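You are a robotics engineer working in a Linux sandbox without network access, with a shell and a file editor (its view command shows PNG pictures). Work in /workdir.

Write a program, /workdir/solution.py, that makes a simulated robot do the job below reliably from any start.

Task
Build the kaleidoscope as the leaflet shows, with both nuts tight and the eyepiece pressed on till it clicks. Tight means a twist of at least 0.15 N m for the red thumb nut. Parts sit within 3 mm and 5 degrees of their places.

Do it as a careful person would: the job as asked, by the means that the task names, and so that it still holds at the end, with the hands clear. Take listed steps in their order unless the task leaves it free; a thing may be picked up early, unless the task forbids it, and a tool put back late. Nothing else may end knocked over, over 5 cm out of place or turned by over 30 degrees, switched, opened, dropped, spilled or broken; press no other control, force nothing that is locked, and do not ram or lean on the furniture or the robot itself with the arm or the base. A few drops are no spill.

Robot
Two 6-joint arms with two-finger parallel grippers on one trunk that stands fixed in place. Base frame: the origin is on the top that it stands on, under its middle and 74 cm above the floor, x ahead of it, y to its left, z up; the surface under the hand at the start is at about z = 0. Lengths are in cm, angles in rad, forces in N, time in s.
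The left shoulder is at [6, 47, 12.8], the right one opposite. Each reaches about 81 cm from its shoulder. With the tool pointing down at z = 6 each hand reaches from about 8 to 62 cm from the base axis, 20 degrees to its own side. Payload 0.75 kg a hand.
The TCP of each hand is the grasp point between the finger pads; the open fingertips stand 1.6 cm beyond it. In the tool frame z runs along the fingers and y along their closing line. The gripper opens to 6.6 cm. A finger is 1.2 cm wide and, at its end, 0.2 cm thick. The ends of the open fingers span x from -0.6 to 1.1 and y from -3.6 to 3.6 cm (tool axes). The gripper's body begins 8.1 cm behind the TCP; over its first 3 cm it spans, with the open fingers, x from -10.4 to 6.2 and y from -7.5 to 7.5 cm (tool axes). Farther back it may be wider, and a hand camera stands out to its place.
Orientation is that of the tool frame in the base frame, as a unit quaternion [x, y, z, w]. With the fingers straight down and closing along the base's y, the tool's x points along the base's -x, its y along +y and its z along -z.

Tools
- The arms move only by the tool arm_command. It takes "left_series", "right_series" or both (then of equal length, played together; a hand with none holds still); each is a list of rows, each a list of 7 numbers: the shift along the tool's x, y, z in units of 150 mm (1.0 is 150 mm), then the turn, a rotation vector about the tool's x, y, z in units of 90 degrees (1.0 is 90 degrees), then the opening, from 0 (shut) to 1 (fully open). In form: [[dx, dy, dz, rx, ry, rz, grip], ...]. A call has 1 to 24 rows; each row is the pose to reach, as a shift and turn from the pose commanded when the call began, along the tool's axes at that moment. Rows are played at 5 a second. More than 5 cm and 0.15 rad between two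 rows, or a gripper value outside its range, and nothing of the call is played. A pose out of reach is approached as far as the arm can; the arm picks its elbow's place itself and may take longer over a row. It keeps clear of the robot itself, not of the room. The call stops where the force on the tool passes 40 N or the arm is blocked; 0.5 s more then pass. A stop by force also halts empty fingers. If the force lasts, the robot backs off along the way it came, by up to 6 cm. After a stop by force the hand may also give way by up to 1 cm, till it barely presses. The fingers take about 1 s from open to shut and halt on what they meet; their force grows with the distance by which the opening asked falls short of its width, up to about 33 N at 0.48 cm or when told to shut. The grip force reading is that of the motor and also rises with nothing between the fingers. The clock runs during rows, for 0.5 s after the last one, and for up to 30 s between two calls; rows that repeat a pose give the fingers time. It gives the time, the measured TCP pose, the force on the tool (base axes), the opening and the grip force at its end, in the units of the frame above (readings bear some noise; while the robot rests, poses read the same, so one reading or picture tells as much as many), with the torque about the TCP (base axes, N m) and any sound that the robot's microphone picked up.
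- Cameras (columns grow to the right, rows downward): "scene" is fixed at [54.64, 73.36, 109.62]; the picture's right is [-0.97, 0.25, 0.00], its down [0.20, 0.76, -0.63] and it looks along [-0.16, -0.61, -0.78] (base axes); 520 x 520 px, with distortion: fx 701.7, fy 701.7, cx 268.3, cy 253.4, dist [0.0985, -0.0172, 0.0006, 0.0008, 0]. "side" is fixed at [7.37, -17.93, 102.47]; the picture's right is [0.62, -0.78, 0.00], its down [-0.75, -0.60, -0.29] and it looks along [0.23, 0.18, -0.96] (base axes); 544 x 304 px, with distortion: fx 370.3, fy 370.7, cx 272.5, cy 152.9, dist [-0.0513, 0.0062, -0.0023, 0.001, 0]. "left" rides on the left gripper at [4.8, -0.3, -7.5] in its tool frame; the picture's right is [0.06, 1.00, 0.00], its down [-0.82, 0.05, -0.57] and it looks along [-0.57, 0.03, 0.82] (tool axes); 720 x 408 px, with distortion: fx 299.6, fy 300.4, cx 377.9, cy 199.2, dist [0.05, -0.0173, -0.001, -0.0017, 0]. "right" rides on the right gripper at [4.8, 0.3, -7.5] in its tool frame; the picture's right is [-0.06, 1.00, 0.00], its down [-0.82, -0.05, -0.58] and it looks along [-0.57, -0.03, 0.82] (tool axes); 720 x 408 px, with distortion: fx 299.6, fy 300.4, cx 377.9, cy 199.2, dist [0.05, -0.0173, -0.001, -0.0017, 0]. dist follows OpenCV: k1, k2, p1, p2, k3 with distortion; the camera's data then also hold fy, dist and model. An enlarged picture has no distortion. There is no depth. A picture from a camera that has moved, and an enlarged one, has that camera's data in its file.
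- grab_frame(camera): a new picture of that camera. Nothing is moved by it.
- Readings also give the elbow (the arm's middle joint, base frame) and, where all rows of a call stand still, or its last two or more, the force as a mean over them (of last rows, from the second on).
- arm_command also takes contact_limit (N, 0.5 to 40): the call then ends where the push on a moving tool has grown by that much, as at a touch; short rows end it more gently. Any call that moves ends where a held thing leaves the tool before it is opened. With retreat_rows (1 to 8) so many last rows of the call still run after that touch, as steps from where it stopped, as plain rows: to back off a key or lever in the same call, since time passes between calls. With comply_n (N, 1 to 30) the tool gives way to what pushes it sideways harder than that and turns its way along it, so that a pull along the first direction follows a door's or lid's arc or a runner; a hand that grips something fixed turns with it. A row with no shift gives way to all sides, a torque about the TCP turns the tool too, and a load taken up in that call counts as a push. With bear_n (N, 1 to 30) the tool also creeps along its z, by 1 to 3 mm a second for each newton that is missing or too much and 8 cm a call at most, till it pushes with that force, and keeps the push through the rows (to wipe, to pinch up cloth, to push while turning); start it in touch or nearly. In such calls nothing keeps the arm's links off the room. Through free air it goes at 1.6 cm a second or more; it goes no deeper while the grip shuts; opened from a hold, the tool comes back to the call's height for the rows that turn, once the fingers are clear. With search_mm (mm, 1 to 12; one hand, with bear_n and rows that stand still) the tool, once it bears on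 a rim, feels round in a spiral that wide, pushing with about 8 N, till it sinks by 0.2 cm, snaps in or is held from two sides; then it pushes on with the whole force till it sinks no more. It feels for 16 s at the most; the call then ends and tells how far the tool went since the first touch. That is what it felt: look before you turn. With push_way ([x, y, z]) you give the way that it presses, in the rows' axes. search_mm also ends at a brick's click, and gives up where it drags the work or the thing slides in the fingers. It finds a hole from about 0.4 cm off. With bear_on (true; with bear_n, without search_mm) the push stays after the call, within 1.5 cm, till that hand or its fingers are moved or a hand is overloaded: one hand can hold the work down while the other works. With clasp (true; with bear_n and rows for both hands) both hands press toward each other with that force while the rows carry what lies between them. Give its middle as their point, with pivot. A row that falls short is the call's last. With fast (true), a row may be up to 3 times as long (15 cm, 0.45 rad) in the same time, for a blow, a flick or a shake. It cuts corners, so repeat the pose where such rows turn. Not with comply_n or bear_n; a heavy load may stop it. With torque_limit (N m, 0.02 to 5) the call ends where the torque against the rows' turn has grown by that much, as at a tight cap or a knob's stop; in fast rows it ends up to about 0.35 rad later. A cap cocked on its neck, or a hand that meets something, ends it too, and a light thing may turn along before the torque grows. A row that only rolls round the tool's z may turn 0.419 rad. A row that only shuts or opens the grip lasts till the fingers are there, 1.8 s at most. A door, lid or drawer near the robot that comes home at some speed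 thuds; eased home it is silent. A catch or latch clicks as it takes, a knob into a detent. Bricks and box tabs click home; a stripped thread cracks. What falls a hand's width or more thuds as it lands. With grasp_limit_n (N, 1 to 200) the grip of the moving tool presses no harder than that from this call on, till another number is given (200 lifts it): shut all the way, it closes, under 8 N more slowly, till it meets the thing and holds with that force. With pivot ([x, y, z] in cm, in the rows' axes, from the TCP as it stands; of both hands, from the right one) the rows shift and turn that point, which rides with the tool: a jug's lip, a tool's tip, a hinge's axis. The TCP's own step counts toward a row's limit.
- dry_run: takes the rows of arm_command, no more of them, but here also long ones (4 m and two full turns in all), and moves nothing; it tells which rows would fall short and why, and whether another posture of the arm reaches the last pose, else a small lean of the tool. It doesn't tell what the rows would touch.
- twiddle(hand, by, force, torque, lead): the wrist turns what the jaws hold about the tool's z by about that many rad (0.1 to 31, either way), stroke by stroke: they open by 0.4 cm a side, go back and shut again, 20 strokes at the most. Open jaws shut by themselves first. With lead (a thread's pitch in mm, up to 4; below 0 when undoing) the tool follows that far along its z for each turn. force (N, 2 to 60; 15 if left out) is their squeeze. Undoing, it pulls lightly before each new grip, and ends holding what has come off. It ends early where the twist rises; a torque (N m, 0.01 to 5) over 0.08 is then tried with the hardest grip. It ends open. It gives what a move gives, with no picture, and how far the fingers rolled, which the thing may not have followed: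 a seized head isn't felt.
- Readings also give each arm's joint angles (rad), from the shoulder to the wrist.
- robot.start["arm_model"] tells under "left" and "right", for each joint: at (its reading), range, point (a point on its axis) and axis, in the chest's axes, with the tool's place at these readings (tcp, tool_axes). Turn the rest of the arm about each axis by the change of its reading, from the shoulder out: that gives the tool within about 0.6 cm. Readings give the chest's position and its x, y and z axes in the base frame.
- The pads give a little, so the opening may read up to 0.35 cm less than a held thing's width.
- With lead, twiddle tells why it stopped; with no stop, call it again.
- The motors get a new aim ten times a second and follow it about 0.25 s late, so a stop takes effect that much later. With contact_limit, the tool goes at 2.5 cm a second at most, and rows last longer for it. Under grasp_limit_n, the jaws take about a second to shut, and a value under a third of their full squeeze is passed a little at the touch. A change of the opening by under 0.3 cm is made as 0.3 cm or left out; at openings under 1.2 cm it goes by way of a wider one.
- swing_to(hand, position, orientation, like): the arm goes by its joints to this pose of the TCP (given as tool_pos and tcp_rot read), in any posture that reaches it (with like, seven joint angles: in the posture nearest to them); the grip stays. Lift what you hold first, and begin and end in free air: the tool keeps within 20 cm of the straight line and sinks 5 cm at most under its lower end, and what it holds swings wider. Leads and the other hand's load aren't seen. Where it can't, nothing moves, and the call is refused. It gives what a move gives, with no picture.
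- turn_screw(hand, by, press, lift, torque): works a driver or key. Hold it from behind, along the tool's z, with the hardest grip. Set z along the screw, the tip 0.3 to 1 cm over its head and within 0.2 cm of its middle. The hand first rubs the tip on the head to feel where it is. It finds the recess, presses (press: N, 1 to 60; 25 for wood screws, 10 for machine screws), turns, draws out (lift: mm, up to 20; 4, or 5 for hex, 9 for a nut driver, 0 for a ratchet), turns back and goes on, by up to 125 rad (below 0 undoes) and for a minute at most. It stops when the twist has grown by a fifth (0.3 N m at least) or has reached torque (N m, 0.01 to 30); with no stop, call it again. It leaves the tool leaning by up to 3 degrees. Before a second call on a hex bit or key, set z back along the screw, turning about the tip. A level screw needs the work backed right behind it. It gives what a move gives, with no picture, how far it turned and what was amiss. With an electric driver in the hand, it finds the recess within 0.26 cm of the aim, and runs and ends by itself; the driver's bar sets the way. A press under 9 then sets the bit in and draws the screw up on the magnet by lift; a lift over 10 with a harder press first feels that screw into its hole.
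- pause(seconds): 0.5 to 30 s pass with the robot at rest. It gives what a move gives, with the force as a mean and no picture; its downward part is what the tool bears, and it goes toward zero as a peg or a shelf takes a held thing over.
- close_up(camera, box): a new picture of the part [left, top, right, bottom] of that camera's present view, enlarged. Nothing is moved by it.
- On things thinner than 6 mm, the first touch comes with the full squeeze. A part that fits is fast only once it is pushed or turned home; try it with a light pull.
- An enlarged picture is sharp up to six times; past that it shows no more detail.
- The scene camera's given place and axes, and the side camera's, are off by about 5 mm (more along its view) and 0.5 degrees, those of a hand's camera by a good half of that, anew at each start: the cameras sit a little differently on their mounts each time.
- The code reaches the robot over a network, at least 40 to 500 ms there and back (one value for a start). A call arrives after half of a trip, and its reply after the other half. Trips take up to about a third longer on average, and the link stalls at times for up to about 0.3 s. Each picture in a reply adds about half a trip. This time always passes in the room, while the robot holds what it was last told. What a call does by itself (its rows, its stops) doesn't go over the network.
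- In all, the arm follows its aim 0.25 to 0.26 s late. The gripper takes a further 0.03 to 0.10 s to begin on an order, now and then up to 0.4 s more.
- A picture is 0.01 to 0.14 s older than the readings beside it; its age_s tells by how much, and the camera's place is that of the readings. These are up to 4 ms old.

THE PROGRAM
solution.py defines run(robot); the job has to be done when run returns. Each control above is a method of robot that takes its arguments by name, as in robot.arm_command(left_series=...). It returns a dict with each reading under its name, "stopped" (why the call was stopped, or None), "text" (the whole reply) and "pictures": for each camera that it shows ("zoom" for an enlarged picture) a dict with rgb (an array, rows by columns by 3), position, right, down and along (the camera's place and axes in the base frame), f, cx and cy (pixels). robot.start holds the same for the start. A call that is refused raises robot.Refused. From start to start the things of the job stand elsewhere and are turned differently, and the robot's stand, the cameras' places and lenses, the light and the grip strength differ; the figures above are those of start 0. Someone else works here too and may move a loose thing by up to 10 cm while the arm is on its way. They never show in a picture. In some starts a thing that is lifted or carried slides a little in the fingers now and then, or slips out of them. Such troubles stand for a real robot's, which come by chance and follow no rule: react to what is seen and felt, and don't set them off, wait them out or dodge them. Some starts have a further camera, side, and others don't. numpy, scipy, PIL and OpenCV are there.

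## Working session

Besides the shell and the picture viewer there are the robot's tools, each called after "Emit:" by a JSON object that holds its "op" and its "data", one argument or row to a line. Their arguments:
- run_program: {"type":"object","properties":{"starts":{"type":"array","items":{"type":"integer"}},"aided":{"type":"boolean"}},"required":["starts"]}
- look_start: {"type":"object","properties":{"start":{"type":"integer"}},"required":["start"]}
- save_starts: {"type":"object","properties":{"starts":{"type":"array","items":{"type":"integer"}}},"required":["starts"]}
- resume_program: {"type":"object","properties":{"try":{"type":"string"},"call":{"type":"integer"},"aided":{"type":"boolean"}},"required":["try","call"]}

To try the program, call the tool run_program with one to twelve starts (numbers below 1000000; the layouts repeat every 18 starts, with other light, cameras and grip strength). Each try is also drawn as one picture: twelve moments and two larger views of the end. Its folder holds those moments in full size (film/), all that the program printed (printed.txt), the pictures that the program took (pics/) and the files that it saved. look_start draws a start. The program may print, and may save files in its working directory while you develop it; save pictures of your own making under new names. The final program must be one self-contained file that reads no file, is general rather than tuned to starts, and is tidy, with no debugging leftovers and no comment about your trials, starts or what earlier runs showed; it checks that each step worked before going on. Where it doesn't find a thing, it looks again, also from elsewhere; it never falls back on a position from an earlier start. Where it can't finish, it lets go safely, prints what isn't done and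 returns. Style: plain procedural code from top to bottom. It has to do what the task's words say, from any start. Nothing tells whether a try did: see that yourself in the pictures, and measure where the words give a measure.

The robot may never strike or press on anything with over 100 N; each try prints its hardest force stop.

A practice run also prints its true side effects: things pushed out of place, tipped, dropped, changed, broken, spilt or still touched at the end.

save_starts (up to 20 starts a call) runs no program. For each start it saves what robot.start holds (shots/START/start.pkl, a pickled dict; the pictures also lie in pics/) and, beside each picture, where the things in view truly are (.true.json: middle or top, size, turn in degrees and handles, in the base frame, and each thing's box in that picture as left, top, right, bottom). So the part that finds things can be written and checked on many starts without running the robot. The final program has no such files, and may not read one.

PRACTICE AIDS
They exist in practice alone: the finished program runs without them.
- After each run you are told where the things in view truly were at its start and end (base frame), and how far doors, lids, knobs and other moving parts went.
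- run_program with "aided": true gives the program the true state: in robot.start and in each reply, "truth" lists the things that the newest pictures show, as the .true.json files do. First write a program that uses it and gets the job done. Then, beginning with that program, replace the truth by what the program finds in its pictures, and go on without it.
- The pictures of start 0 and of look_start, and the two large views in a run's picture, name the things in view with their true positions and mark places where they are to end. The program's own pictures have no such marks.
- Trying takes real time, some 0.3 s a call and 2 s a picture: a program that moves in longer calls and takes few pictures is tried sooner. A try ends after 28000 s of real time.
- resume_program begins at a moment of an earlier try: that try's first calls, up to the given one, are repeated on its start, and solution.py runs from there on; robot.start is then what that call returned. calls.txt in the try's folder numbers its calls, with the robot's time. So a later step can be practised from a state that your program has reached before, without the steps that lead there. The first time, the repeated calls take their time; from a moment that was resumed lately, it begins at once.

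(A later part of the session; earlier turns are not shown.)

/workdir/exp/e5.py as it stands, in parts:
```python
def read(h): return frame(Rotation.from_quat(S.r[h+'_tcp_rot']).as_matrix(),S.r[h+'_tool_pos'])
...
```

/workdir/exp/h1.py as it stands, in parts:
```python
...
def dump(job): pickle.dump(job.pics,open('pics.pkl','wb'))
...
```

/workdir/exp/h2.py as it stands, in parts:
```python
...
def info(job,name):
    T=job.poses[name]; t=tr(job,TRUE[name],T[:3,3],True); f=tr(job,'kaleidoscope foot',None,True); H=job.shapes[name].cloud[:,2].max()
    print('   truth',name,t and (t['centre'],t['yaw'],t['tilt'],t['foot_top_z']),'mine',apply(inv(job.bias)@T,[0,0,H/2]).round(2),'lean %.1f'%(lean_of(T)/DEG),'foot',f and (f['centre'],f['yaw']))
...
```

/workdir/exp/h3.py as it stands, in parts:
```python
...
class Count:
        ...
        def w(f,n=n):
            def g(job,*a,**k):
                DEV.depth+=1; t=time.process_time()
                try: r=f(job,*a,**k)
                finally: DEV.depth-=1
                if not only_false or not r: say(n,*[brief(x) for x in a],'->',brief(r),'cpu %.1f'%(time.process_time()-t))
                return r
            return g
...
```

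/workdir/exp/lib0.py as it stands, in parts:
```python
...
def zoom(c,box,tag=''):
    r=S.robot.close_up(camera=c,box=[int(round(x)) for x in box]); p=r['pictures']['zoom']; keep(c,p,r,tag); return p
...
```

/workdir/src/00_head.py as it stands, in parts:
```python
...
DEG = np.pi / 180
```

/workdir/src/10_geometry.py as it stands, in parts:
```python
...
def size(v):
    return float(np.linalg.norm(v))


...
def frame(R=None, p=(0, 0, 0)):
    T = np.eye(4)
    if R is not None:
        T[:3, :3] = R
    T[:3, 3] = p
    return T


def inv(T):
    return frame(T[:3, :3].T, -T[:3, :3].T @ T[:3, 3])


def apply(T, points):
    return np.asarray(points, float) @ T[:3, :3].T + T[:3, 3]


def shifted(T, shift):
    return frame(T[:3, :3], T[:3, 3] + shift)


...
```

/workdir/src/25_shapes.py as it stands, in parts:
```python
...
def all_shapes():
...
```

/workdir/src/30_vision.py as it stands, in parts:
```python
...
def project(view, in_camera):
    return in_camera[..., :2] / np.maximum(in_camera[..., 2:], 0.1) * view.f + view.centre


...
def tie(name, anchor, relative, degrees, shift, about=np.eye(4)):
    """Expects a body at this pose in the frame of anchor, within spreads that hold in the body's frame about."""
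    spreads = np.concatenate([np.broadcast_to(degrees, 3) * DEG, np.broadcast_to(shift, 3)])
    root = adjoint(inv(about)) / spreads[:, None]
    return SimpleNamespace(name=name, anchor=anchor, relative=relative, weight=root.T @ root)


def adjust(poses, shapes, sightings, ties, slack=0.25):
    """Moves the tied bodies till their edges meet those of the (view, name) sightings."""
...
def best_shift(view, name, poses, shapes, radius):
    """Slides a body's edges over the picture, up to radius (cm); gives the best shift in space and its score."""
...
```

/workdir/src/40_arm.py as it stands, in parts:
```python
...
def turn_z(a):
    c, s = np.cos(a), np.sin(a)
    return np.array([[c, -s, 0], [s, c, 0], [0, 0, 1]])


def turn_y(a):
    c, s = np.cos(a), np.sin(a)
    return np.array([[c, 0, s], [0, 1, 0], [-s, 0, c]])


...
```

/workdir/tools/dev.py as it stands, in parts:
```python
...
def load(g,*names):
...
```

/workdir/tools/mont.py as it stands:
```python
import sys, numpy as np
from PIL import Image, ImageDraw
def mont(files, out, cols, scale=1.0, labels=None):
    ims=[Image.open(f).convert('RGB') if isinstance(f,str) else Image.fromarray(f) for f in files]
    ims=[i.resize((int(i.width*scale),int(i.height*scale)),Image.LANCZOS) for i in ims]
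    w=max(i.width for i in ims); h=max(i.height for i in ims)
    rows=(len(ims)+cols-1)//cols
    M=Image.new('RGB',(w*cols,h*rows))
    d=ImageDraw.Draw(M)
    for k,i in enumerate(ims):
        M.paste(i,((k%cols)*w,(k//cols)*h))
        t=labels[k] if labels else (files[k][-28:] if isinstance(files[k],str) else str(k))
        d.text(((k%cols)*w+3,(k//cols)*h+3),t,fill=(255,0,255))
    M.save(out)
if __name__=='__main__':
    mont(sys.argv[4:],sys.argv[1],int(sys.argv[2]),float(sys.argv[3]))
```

```bash
cd /workdir; cat >> tools/dev.py <<'EOF'
def unpack(d):
    import numpy as np, cv2
    from types import SimpleNamespace
    v=SimpleNamespace(**d); v.image=cv2.imdecode(d['image'],1).astype(np.float32); return v
def survey(k,tag='round'):
    f=sorted(glob.glob('/workdir/runs/01[678]_start%d/d00?_%s.pkl'%(k,tag)))[0]
    d=pickle.load(open(f,'rb')); d['views']=[unpack(v) for v in d['views']]; return d
EOF
cat > /tmp/a1.py <<'EOF'
from dev import *
import numpy as np
ims=[]
for k in range(18):
    d=survey(k,'first'); print(k,d['cameras'],[v.image.shape[:2] for v in d['views']])
    ims.append(d['views'][d['cameras'].index('scene')].image.astype(np.uint8))
mont(ims,'/workdir/view/a.png',6,0.5)
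d=survey(5); mont([v.image.astype(np.uint8) for v in d['views']],'/workdir/view/b.png',3,0.7)
EOF
./py /tmp/a1.py
```

```text
0 ['scene', 'right', 'left', 'side'] [(520, 520), (408, 720), (408, 720), (304, 544)]
1 ['scene', 'right', 'left', 'side'] [(520, 520), (408, 720), (408, 720), (304, 544)]
2 ['scene', 'right', 'left', 'side'] [(520, 520), (408, 720), (408, 720), (304, 544)]
3 ['scene', 'right', 'left', 'side'] [(520, 520), (408, 720), (408, 720), (304, 544)]
4 ['scene', 'right', 'left', 'side'] [(520, 520), (408, 720), (408, 720), (304, 544)]
5 ['scene', 'right', 'left', 'side'] [(520, 520), (408, 720), (408, 720), (304, 544)]
6 ['scene', 'right', 'left', 'side'] [(520, 520), (408, 720), (408, 720), (304, 544)]
7 ['scene', 'right', 'left', 'side'] [(520, 520), (408, 720), (408, 720), (304, 544)]
8 ['scene', 'right', 'left', 'side'] [(520, 520), (408, 720), (408, 720), (304, 544)]
9 ['scene', 'right', 'left', 'side'] [(520, 520), (408, 720), (408, 720), (304, 544)]
10 ['scene', 'right', 'left', 'side'] [(520, 520), (408, 720), (408, 720), (304, 544)]
11 ['scene', 'right', 'left', 'side'] [(520, 520), (408, 720), (408, 720), (304, 544)]
12 ['scene', 'right', 'left', 'side'] [(520, 520), (408, 720), (408, 720), (304, 544)]
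13 ['scene', 'right', 'left', 'side'] [(520, 520), (408, 720), (408, 720), (304, 544)]
14 ['scene', 'right', 'left', 'side'] [(520, 520), (408, 720), (408, 720), (304, 544)]
15 ['scene', 'right', 'left', 'side'] [(520, 520), (408, 720), (408, 720), (304, 544)]
16 ['scene', 'right', 'left', 'side'] [(520, 520), (408, 720), (408, 720), (304, 544)]
17 ['scene', 'right', 'left', 'side'] [(520, 520), (408, 720), (408, 720), (304, 544)]
```

View /workdir/view/a.png

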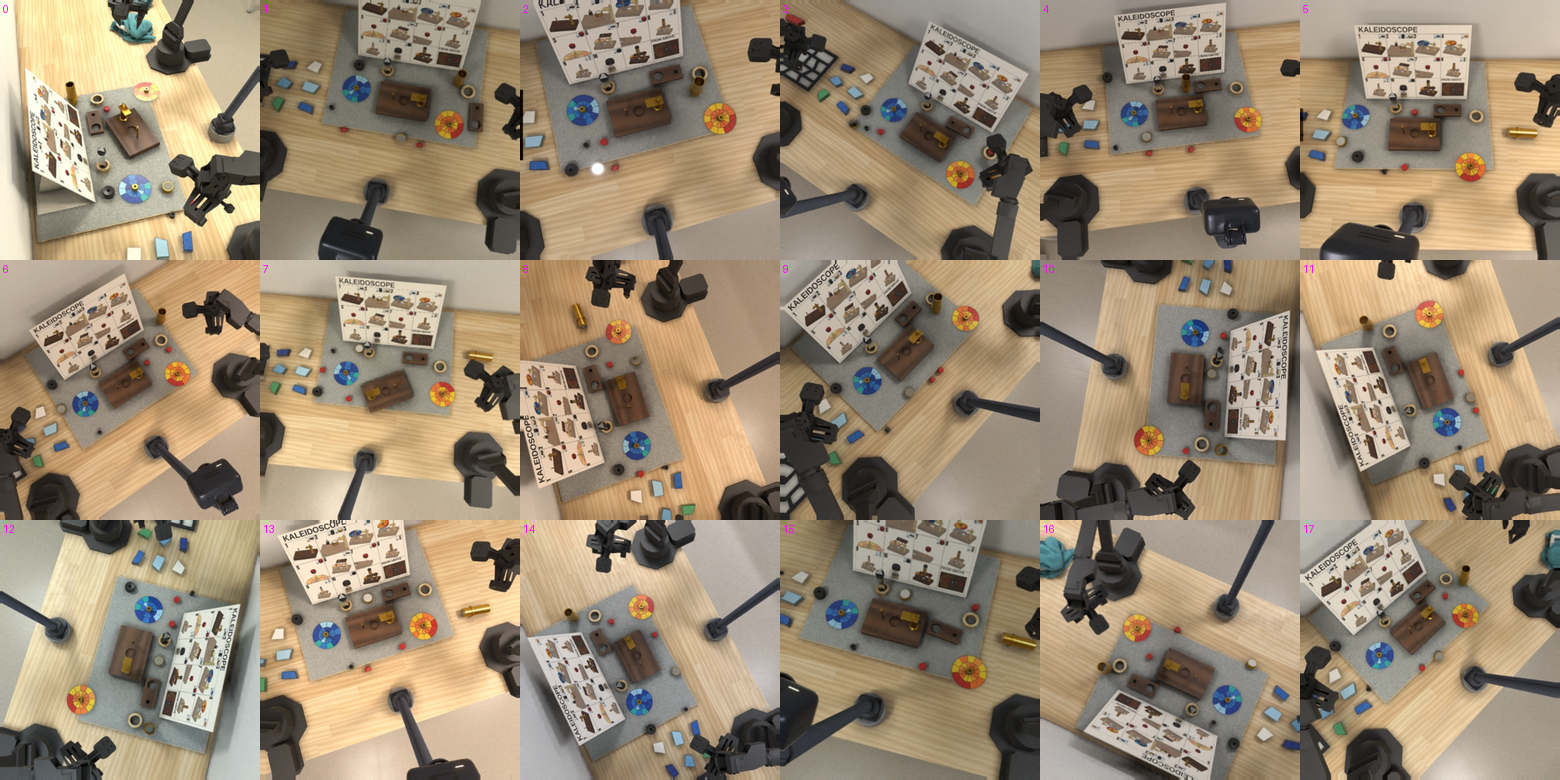

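View /workdir/view/b.png

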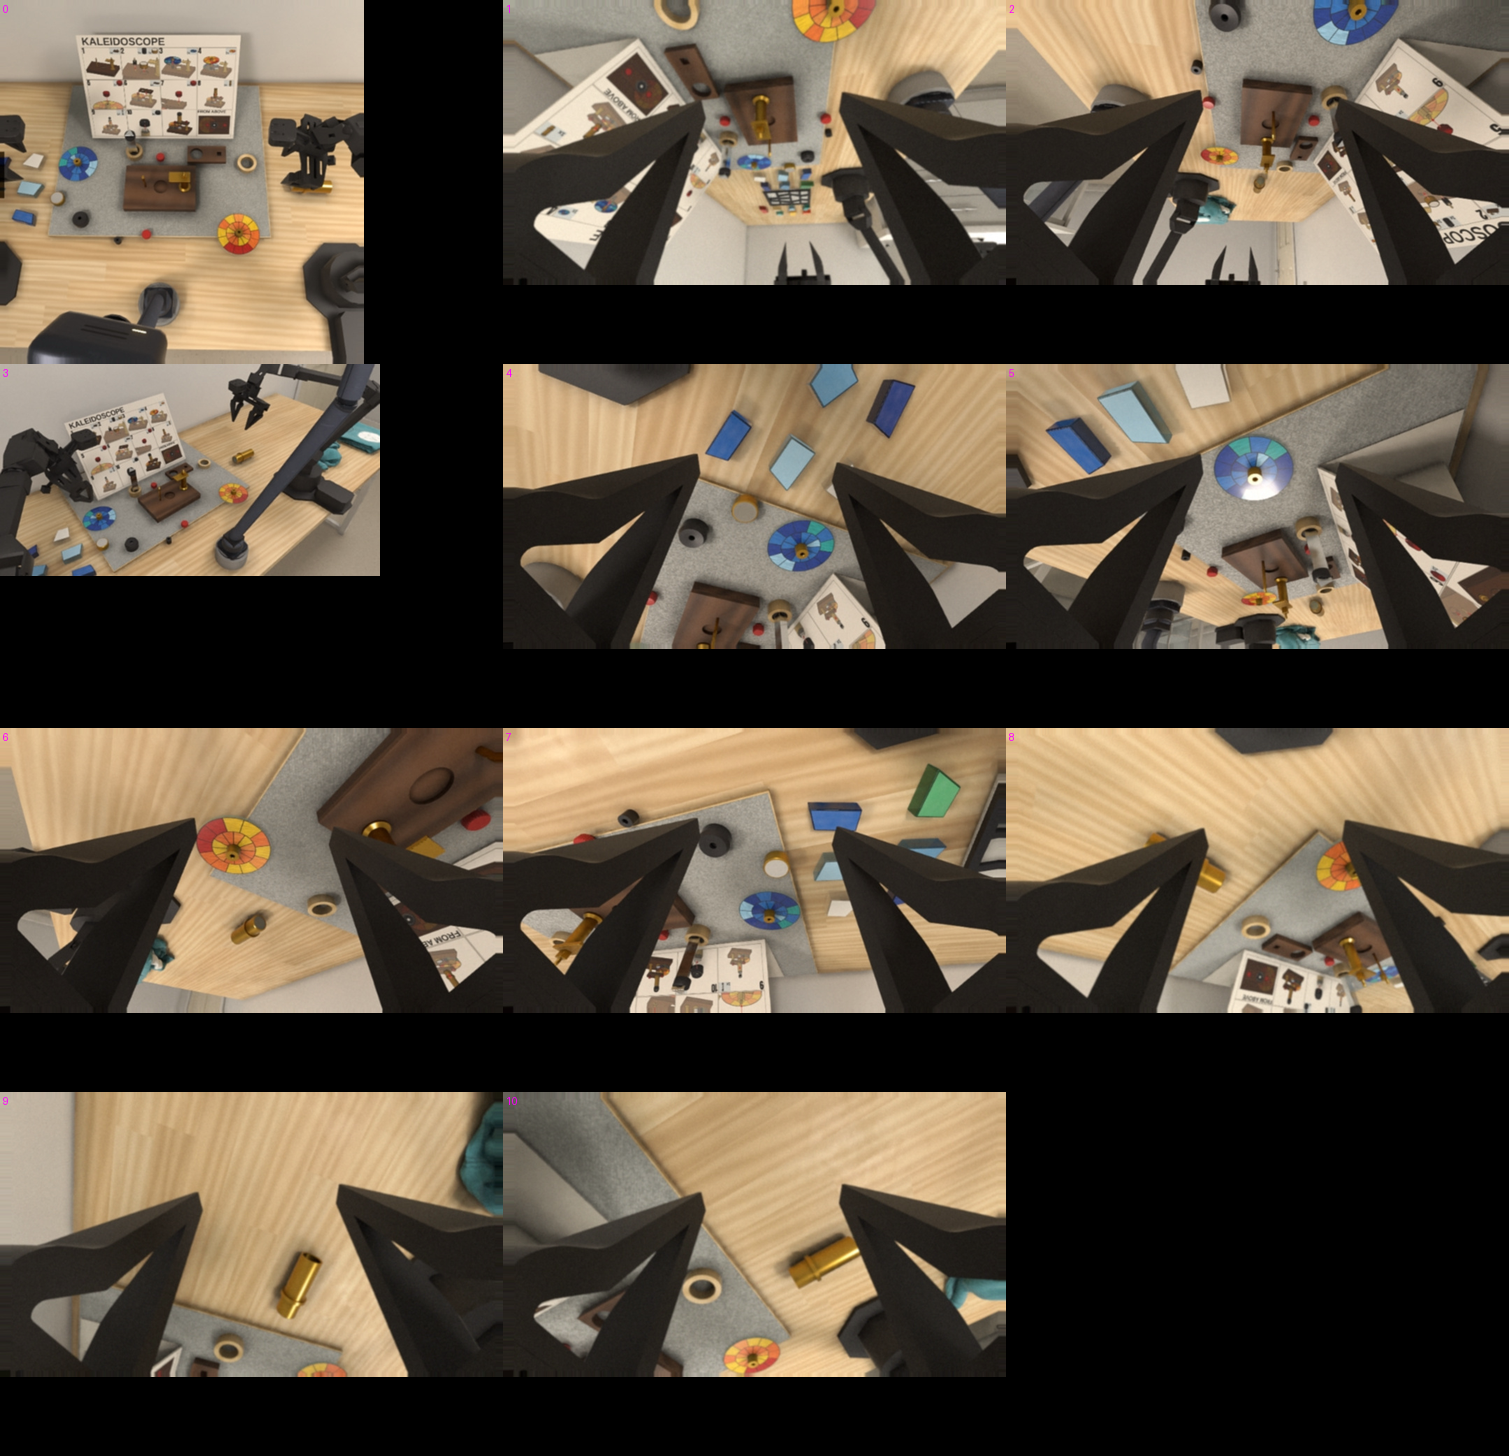

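```bash
cd /workdir; ls runs/018_start17/pics | grep -v json | tr '\n' ' '; echo; ls runs/018_start13/pics | grep -v json | tr '\n' ' '; cat > /tmp/a2.py <<'EOF'
from dev import *
import numpy as np
for k in list(range(18)):
    f=glob.glob('/workdir/runs/01[78]_start%d/d00?_arms.pkl'%k)
    if f:
        d=pickle.load(open(f[0],'rb')); print(k,*[(d['errors'][h][:6]*57.3).round(1) for h in ('left','right')])
F=sorted(glob.glob('/workdir/runs/018_start17/pics/*zoom.png'))+sorted(glob.glob('/workdir/runs/018_start13/pics/*zoom.png'))
mont(F,'/workdir/view/a.png',5,0.42)
EOF
./py /tmp/a2.py
```

```text
000_left.png 000_right.png 000_scene.png 000_side.png 003_left.png 007_right.png 008_scene.png 009_right.png 010_left.png 011_side.png 014_zoom.png 018_zoom.png 021_zoom.png 025_zoom.png 028_zoom.png 033_zoom.png 036_zoom.png 038_zoom.png 041_zoom.png 043_zoom.png 045_zoom.png 048_zoom.png 050_zoom.png 052_zoom.png 055_scene.png 056_right.png 057_left.png 058_side.png 062_left.png 066_left.png 068_left.png 072_right.png 075_right.png 077_right.png 081_right.png 084_right.png 
000_left.png 000_right.png 000_scene.png 000_side.png 003_left.png 007_right.png 009_scene.png 010_right.png 011_left.png 012_side.png 015_zoom.png 019_zoom.png 022_zoom.png 026_zoom.png 029_zoom.png 033_zoom.png 036_zoom.png 038_zoom.png 040_zoom.png 044_zoom.png 047_zoom.png 049_zoom.png 053_zoom.png 056_scene.png 057_right.png 058_left.png 059_side.png 061_left.png 065_left.png 069_left.png 074_right.png 079_right.png 081_right.png 085_right.png 091_right.png 0 [ 0.1  0.2 -0.9  0.3  0.9  0.8] [ 0.5  0.2 -1.2 -1.5  0.6 -2.5]
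1 [-0.1 -0.5 -0.3  0.5 -0.2  1. ] [-1.   0.1 -0.7  2.2  0.9 -1.5]
2 [-0.7 -0.  -1.1  1.3 -0.2  0.8] [-1.   0.3 -1.2  1.8  1.6 -1.6]
3 [-0.4 -0.  -1.   0.3 -0.1  4.8] [-0.2 -0.  -0.3 -1.1  1.   6.7]
4 [-0.5 -0.3 -0.6  0.3 -1.3  1.8] [ 0.9 -0.2 -0.1 -5.4  0.6 -0.8]
5 [ 0.3 -0.2 -1.6 -4.1 -3.1 -0.9] [ 0.  -0.1 -0.4 -3.4 -0.4 -4.3]
7 [-1.1  0.4 -1.4  1.8 -0.5  1.8] [-0.3  0.2 -0.5 -0.1  1.2 -1.5]
8 [-1.   0.1 -0.8  4.   2.9  3.4] [-0.5 -0.1 -0.6  2.   2.1  0.4]
9 [-1.2 -0.  -1.4  3.4 -0.7 -0.4] [-1.  -0.2 -1.   2.6 -0.1  0.6]
10 [-0.5 -0.1 -1.   2.   2.6 -3.2] [ 0.7 -0.3 -0.6 -1.6  1.5 -1.6]
11 [ 1.5 -0.2 -0.4 -4.5 -0.1  0.2] [ 0.4  0.  -1.1 -1.1  0.2 -2.9]
12 [-0.4 -0.1 -0.4  2.1  0.6  2.1] [-0.5 -0.1 -0.8  2.9  0.   1.7]
13 [-1.1 -0.1 -1.2  3.2  1.3 -1.9] [ 1.4 -0.4 -1.6 -0.8  0.4  4. ]
14 [-1.   0.4 -0.8  1.9 -2.1 -0.7] [-0.5  0.3 -0.6 -0.8  0.5  2. ]
15 [ 0.1 -0.  -1.3  0.5 -0.4 -2.2] [-0.6 -0.  -1.2  1.9 -0.3 -3.1]
16 [ 0.1  0.3 -1.2 -0.4  1.7 -1.1] [ 0.2 -0.4 -0.8 -0.5  1.4 -3. ]
17 [-10.2  -0.1  -1.3   0.2   3.1   6.4] [0. 0. 0. 0. 0. 0.]
```

View /workdir/view/a.png

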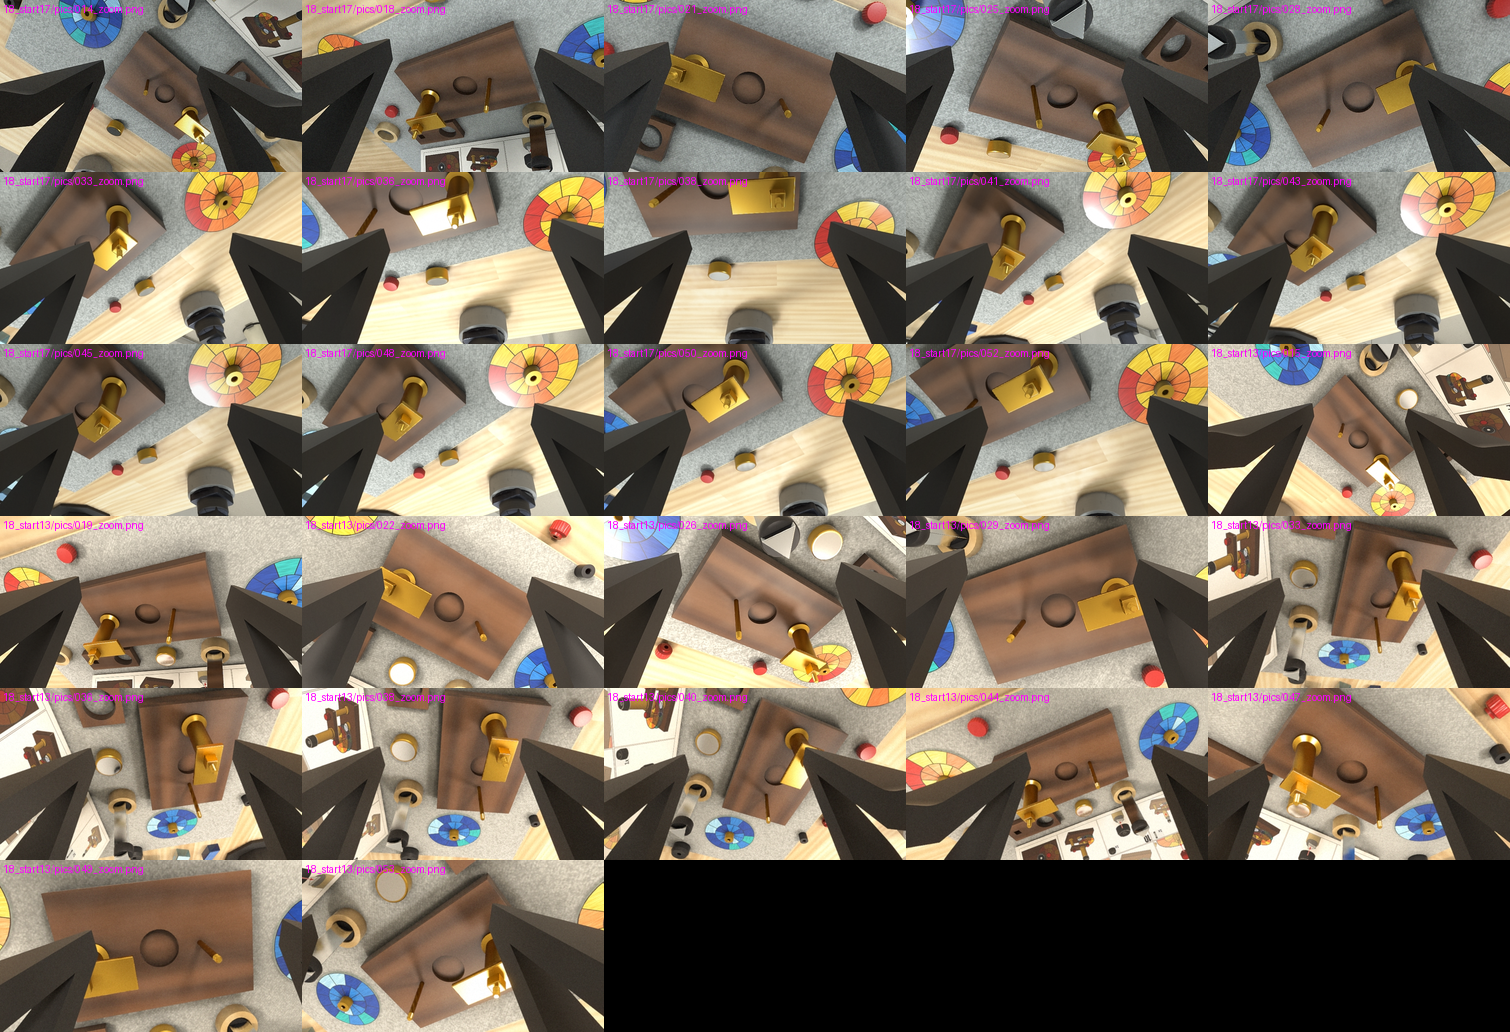

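```bash
cd /workdir; cat > tools/tr.py <<'EOF'
"""truth helpers for offline work (needs src loaded in the caller's globals)"""
TRUE={'spacer':'black spacer','mirror':'round mirror','blue wheel':'blue glass wheel','orange wheel':'orange glass wheel','arm':'wooden arm','tube':'brass tube','prism':'mirror prism','axle nut':'red thumb nut','post nut':'red thumb nut','eyepiece':'black eyepiece'}
def truth_poses(d,shapes,biased=True):
    th=list(d['truth']); th+=[t for t in d.get('now') or [] if not any(u['name']==t['name'] and size(np.subtract(u['centre'],t['centre']))<1 for u in th)]
    g=lambda n:[t for t in th if t['name']==n]; P={}; info={}
    b=g('kaleidoscope board')[0]; P['board']=P['leaflet']=frame(turn_z((b['yaw']+90)*DEG),[*b['centre'][:2],0]); f=g('kaleidoscope foot')[0]; P['foot']=frame(turn_z(f['yaw']*DEG),[*f['centre'][:2],1])
    for n,tn in TRUE.items():
        if len(g(tn))>(n=='post nut'):
            t=g(tn)[n=='post nut']; H=shapes[n].cloud[:,2].max(); info[n]=t
            P[n]=frame(turn_z((t['yaw']+90*(n=='prism'))*DEG)@turn_y(t['tilt']*DEG),t['centre'])@frame(None,[0,0,-H/2])
    if biased:
        bias=d['poses']['foot']@inv(P['foot']); P={n:bias@T for n,T in P.items()}
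    P['base']=np.eye(4)
    return P,info
def silhouette(view,camera,bodies,grow):
    mask=np.zeros((view.height,view.width),np.uint8)
    for shape,T in bodies:
        to_camera=inv(camera)@T
        for solid in shape.solids:
            c=apply(to_camera,solid.corners); front,back=c[c[:,2]>1],c[c[:,2]<=1]
            if len(front) and (solid.planes@inv(to_camera)[:,3]).max()>0:
                cuts=front[:,None]+(back-front[:,None])*((1-front[:,None,2:])/(back[:,2:]-front[:,None,2:]))
                cv2.fillConvexPoly(mask,cv2.convexHull(project(view,np.vstack([front,cuts.reshape(-1,3)])).round().astype(np.int32)),1)
    return cv2.dilate(mask,np.ones((2*grow+1,)*2))>0
EOF
cat > /tmp/a3.py <<'EOF'
from dev import *
load(globals(),'00','10','20','25','30','40','45','50'); exec(open('/workdir/tools/tr.py').read())
def likeness(c,s): return np.ones(c.shape[:-1])
shapes=all_shapes(); D={}; rng=np.random.default_rng(0)
for k in range(18):
    if k in (13,17): continue
    d=survey(k); P,info=truth_poses(d,shapes); o=[]
    for i,v in enumerate(d['views']):
        cam=v.mount; fixed=i in (0,3)
        if fixed:
            v.holder,v.mount='cam',np.eye(4); Q={**P,'cam':cam}
            Q['cam']=shifted(cam,-best_shift(v,'foot',Q,shapes,2.5)[0])
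            Q=adjust(Q,shapes,[(v,n) for n in('foot','board','blue wheel','orange wheel')],[tie('cam','base',cam,.6,[.6,.6,1])],.5).poses
            cam=v.mount=Q['cam']; v.holder='base'
        m=silhouette(v,cam,v.blockers,5); allm=m|silhouette(v,cam,[(shapes[n],P[n]) for n in P if n in shapes],2)
        def col(p,mask):
            c=apply(inv(cam),p); px=project(v,c).round().astype(int); ok=(c[:,2]>1)&(px>5).all(1)&(px<[v.width-5,v.height-5]).all(1); px=px[ok]; px=px[~mask[px[:,1],px[:,0]]]; return v.image[px[:,1],px[:,0]]
        felt=col(apply(P['board'],rng.uniform([-24,-29,1],[4,29,1],(600,3))),allm); w=rng.uniform([0,-60,0],[60,25,0],(1500,3)); w=w[(np.abs(apply(inv(P['board']),w)[:,:2])>[27,32]).any(1)]; wood=col(w,allm)
        if len(felt)<30: continue
        ref=np.median(felt,0); o.append('%.0f/%.2f/%.2f'%(ref[1],np.log(ref[0]/ref[1]),np.log(ref[2]/ref[1])))
        D.setdefault('felt',[]).append(felt/ref); D.setdefault('wood',[]).append(wood/ref)
        for n in list(info)+['foot']:
            if n!='foot' and info[n]['tilt']>3: continue
            s=silhouette(v,cam,[(shapes[n],P[n])],0); s=cv2.erode(s.astype(np.uint8),np.ones((5,5)))>0
            s&=~m&~silhouette(v,cam,[(shapes[x],P[x]) for x in P if x in shapes and x!=n and size(P[x][:3,3]-cam[:3,3])<size(P[n][:3,3]-cam[:3,3])+3 and x!='leaflet'],1)
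            if s.sum()>20: D.setdefault(n,[]).append(rng.choice(v.image[s],60)/ref)
    print(k,*o)
D={n:np.vstack(x) for n,x in D.items()}; pickle.dump(D,open('/tmp/colours.pkl','wb'))
ims=[]
for n,c in D.items():
    c=c+.03; a=np.log(c[:,0]/c[:,1]); b=np.log(c[:,1]/c[:,2]); l=np.log(c.max(1))
    def H(x,y,rx,ry):
        h=np.histogram2d(y,x,(150,150),(ry,rx))[0][::-1]; im=cv2.applyColorMap((np.sqrt(h/h.max())*255).astype(np.uint8),cv2.COLORMAP_INFERNO)[...,::-1].copy()
        for t in np.arange(-2,2.1,.5):
            X=int((t-rx[0])/(rx[1]-rx[0])*150); Y=149-int((t-ry[0])/(ry[1]-ry[0])*150); g=160 if t==0 else 50
            if 0<=X<150: im[:,X]=np.maximum(im[:,X],g)
            if 0<=Y<150: im[Y]=np.maximum(im[Y],g)
        return im
    ims.append(np.hstack([H(a,b,(-1,1.5),(-1,1.5)),H(a+b,l,(-1.5,2),(-2,1))]))
mont(ims,'/workdir/view/a.png',3,1.6,list(D))
EOF
./py /tmp/a3.py
```

```text
0 182/0.02/-0.11 130/-0.02/-0.08 144/-0.01/-0.09 136/0.00/-0.11 144/-0.00/-0.09 145/-0.01/-0.09 163/-0.01/-0.09 143/-0.01/-0.09 124/-0.01/-0.08 120/-0.01/-0.09 145/-0.01/-0.08 158/-0.02/-0.09
1 105/0.01/-0.10 130/-0.03/-0.07 107/0.04/-0.11 125/-0.09/-0.06 120/0.03/-0.11 112/0.04/-0.10 130/0.02/-0.11 126/-0.04/-0.07 110/-0.03/-0.06 135/-0.03/-0.07 124/-0.03/-0.06 116/-0.03/-0.07
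2 117/0.03/-0.05 122/0.06/-0.07 109/0.04/-0.05 125/0.07/-0.08 130/0.05/-0.04 128/0.04/-0.04 132/0.04/-0.04 126/0.04/-0.05 112/0.07/-0.06 136/0.06/-0.07 112/0.06/-0.07
3 115/0.01/-0.05 126/0.02/-0.04 93/-0.01/-0.02 119/-0.03/-0.05 102/-0.01/-0.02 89/-0.01/-0.03 90/-0.01/-0.03 87/-0.01/-0.04 104/0.00/-0.05 132/0.02/-0.03 124/0.02/-0.04 130/0.02/-0.06
4 121/0.05/-0.07 131/0.05/-0.09 147/0.04/-0.09 108/0.05/-0.09 146/0.04/-0.08 129/0.04/-0.08 133/0.04/-0.09 107/0.05/-0.09 137/0.05/-0.08 129/0.05/-0.08 123/0.05/-0.08
5 141/0.04/-0.10 156/0.03/-0.09 149/0.05/-0.09 136/0.04/-0.07 142/0.05/-0.09 152/0.05/-0.09 132/0.05/-0.09 149/0.05/-0.09 157/0.03/-0.08 135/0.02/-0.09 142/0.03/-0.09
6 128/0.08/-0.12 157/0.09/-0.11 144/0.09/-0.13 121/0.08/-0.10 153/0.08/-0.12 143/0.09/-0.11 127/0.09/-0.13 124/0.09/-0.14 134/0.09/-0.13 132/0.09/-0.11 143/0.08/-0.11 128/0.09/-0.12
7 146/0.03/-0.12 132/0.06/-0.14 172/0.08/-0.12 144/0.01/-0.11 157/0.09/-0.12 160/0.08/-0.12 136/0.09/-0.13 133/0.06/-0.15 132/0.05/-0.16 144/0.05/-0.13 138/0.05/-0.15
8 121/0.11/-0.13 116/0.05/-0.09 138/0.01/-0.08 125/0.01/-0.06 160/0.02/-0.07 166/0.02/-0.07 145/0.01/-0.08 133/0.01/-0.09 110/0.05/-0.09 122/0.05/-0.09 102/0.05/-0.09 106/0.05/-0.09
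9 119/0.02/-0.08 130/0.04/-0.11 135/0.01/-0.10 124/0.05/-0.10 148/0.02/-0.10 143/0.02/-0.09 150/0.02/-0.11 134/0.04/-0.10 133/0.04/-0.10 141/0.04/-0.10 111/0.04/-0.10 131/0.04/-0.10
10 126/0.02/-0.05 134/0.03/-0.07 134/-0.05/-0.02 133/-0.02/-0.07 153/-0.05/-0.01 148/-0.06/-0.01 135/-0.05/-0.02 125/0.02/-0.07 164/0.02/-0.06 149/0.03/-0.06 136/0.02/-0.08 133/0.03/-0.07
11 141/0.04/-0.09 149/0.03/-0.08 152/0.04/-0.05 150/0.03/-0.05 158/0.04/-0.05 174/0.04/-0.05 142/0.04/-0.07 154/0.04/-0.05 132/0.02/-0.09 109/0.04/-0.09 143/0.03/-0.07 128/0.03/-0.08
12 153/-0.06/-0.03 150/-0.03/-0.04 151/-0.02/-0.05 152/-0.02/-0.03 165/-0.02/-0.05 175/-0.02/-0.05 166/-0.02/-0.06 163/-0.02/-0.06 139/-0.02/-0.04 156/-0.03/-0.04 156/-0.03/-0.04 134/-0.02/-0.05
14 135/-0.01/0.00 141/0.14/-0.18 154/-0.03/-0.01 160/0.02/-0.04 160/-0.03/0.01 162/-0.03/0.00 132/-0.03/-0.01 155/-0.04/-0.00 111/0.13/-0.19 139/0.15/-0.17 137/0.14/-0.18 142/0.14/-0.16
15 107/-0.01/-0.05 127/0.04/-0.07 140/0.08/-0.12 138/0.04/-0.07 135/0.07/-0.11 146/0.07/-0.11 138/0.08/-0.11 131/0.04/-0.07 127/0.04/-0.07 137/0.04/-0.06 121/0.04/-0.08 112/0.04/-0.07
16 126/0.01/-0.03 132/0.02/-0.05 149/0.03/-0.09 124/0.03/-0.05 145/0.03/-0.07 148/0.03/-0.07 132/0.04/-0.09 156/0.03/-0.07 126/0.02/-0.06 128/0.02/-0.06 143/0.02/-0.05 119/0.02/-0.06
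```

View /workdir/view/a.png

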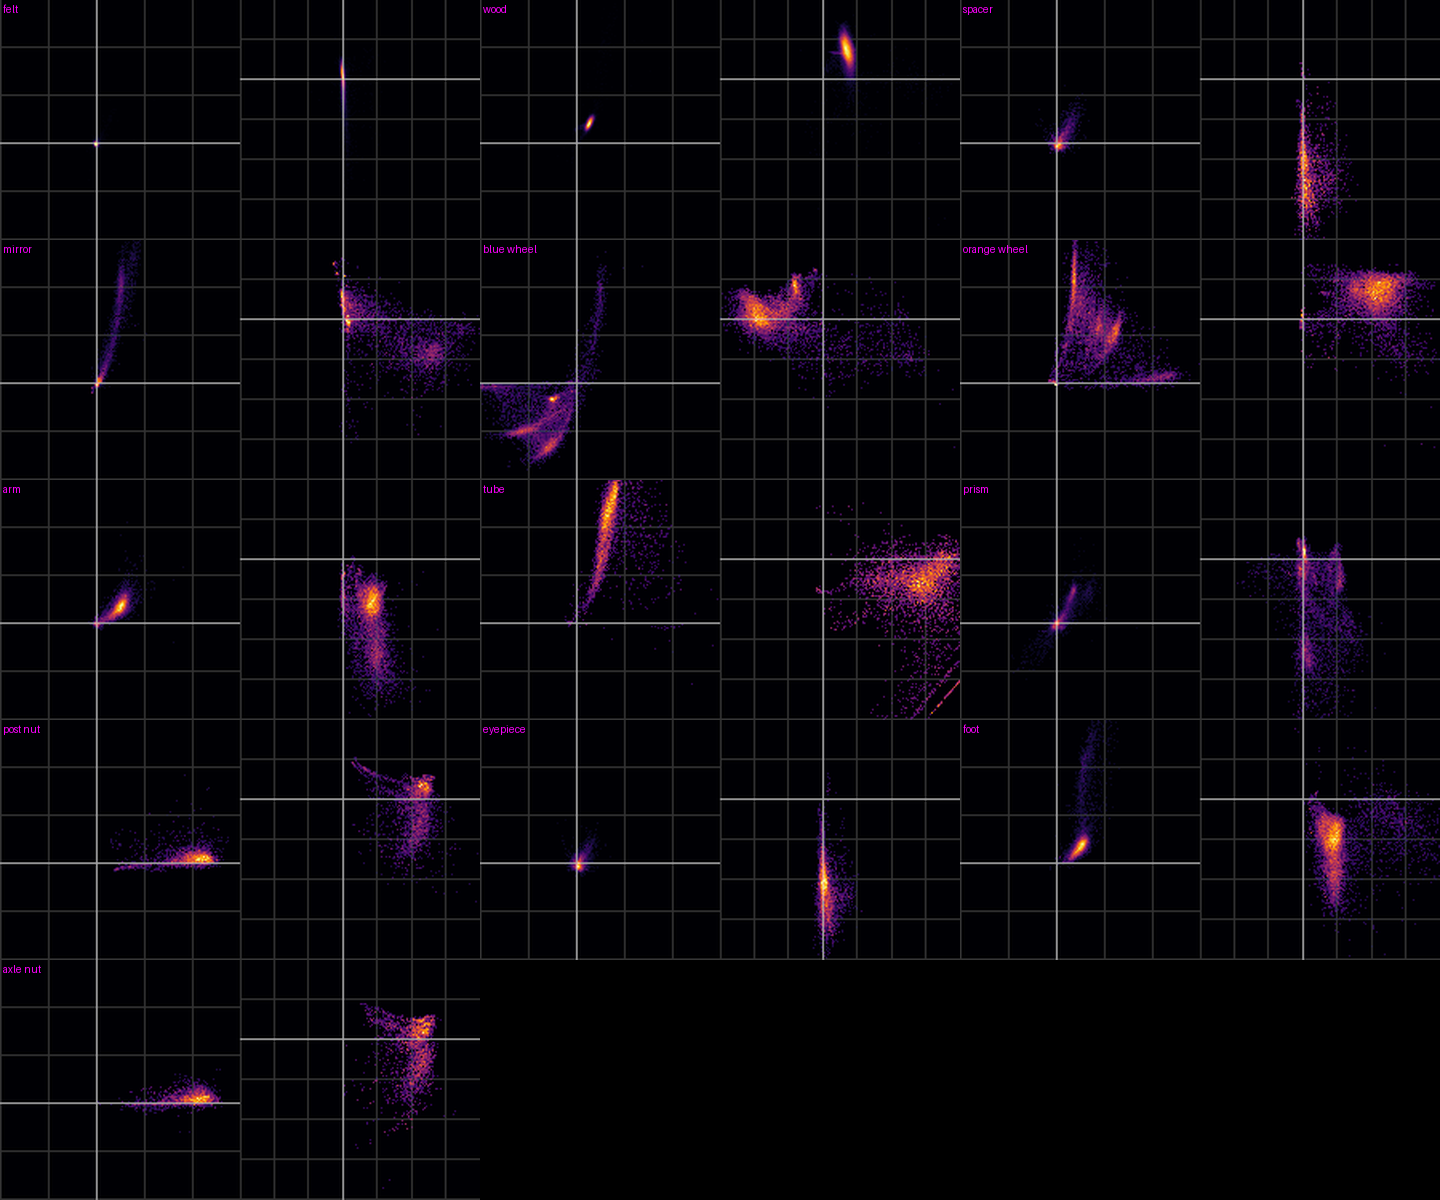

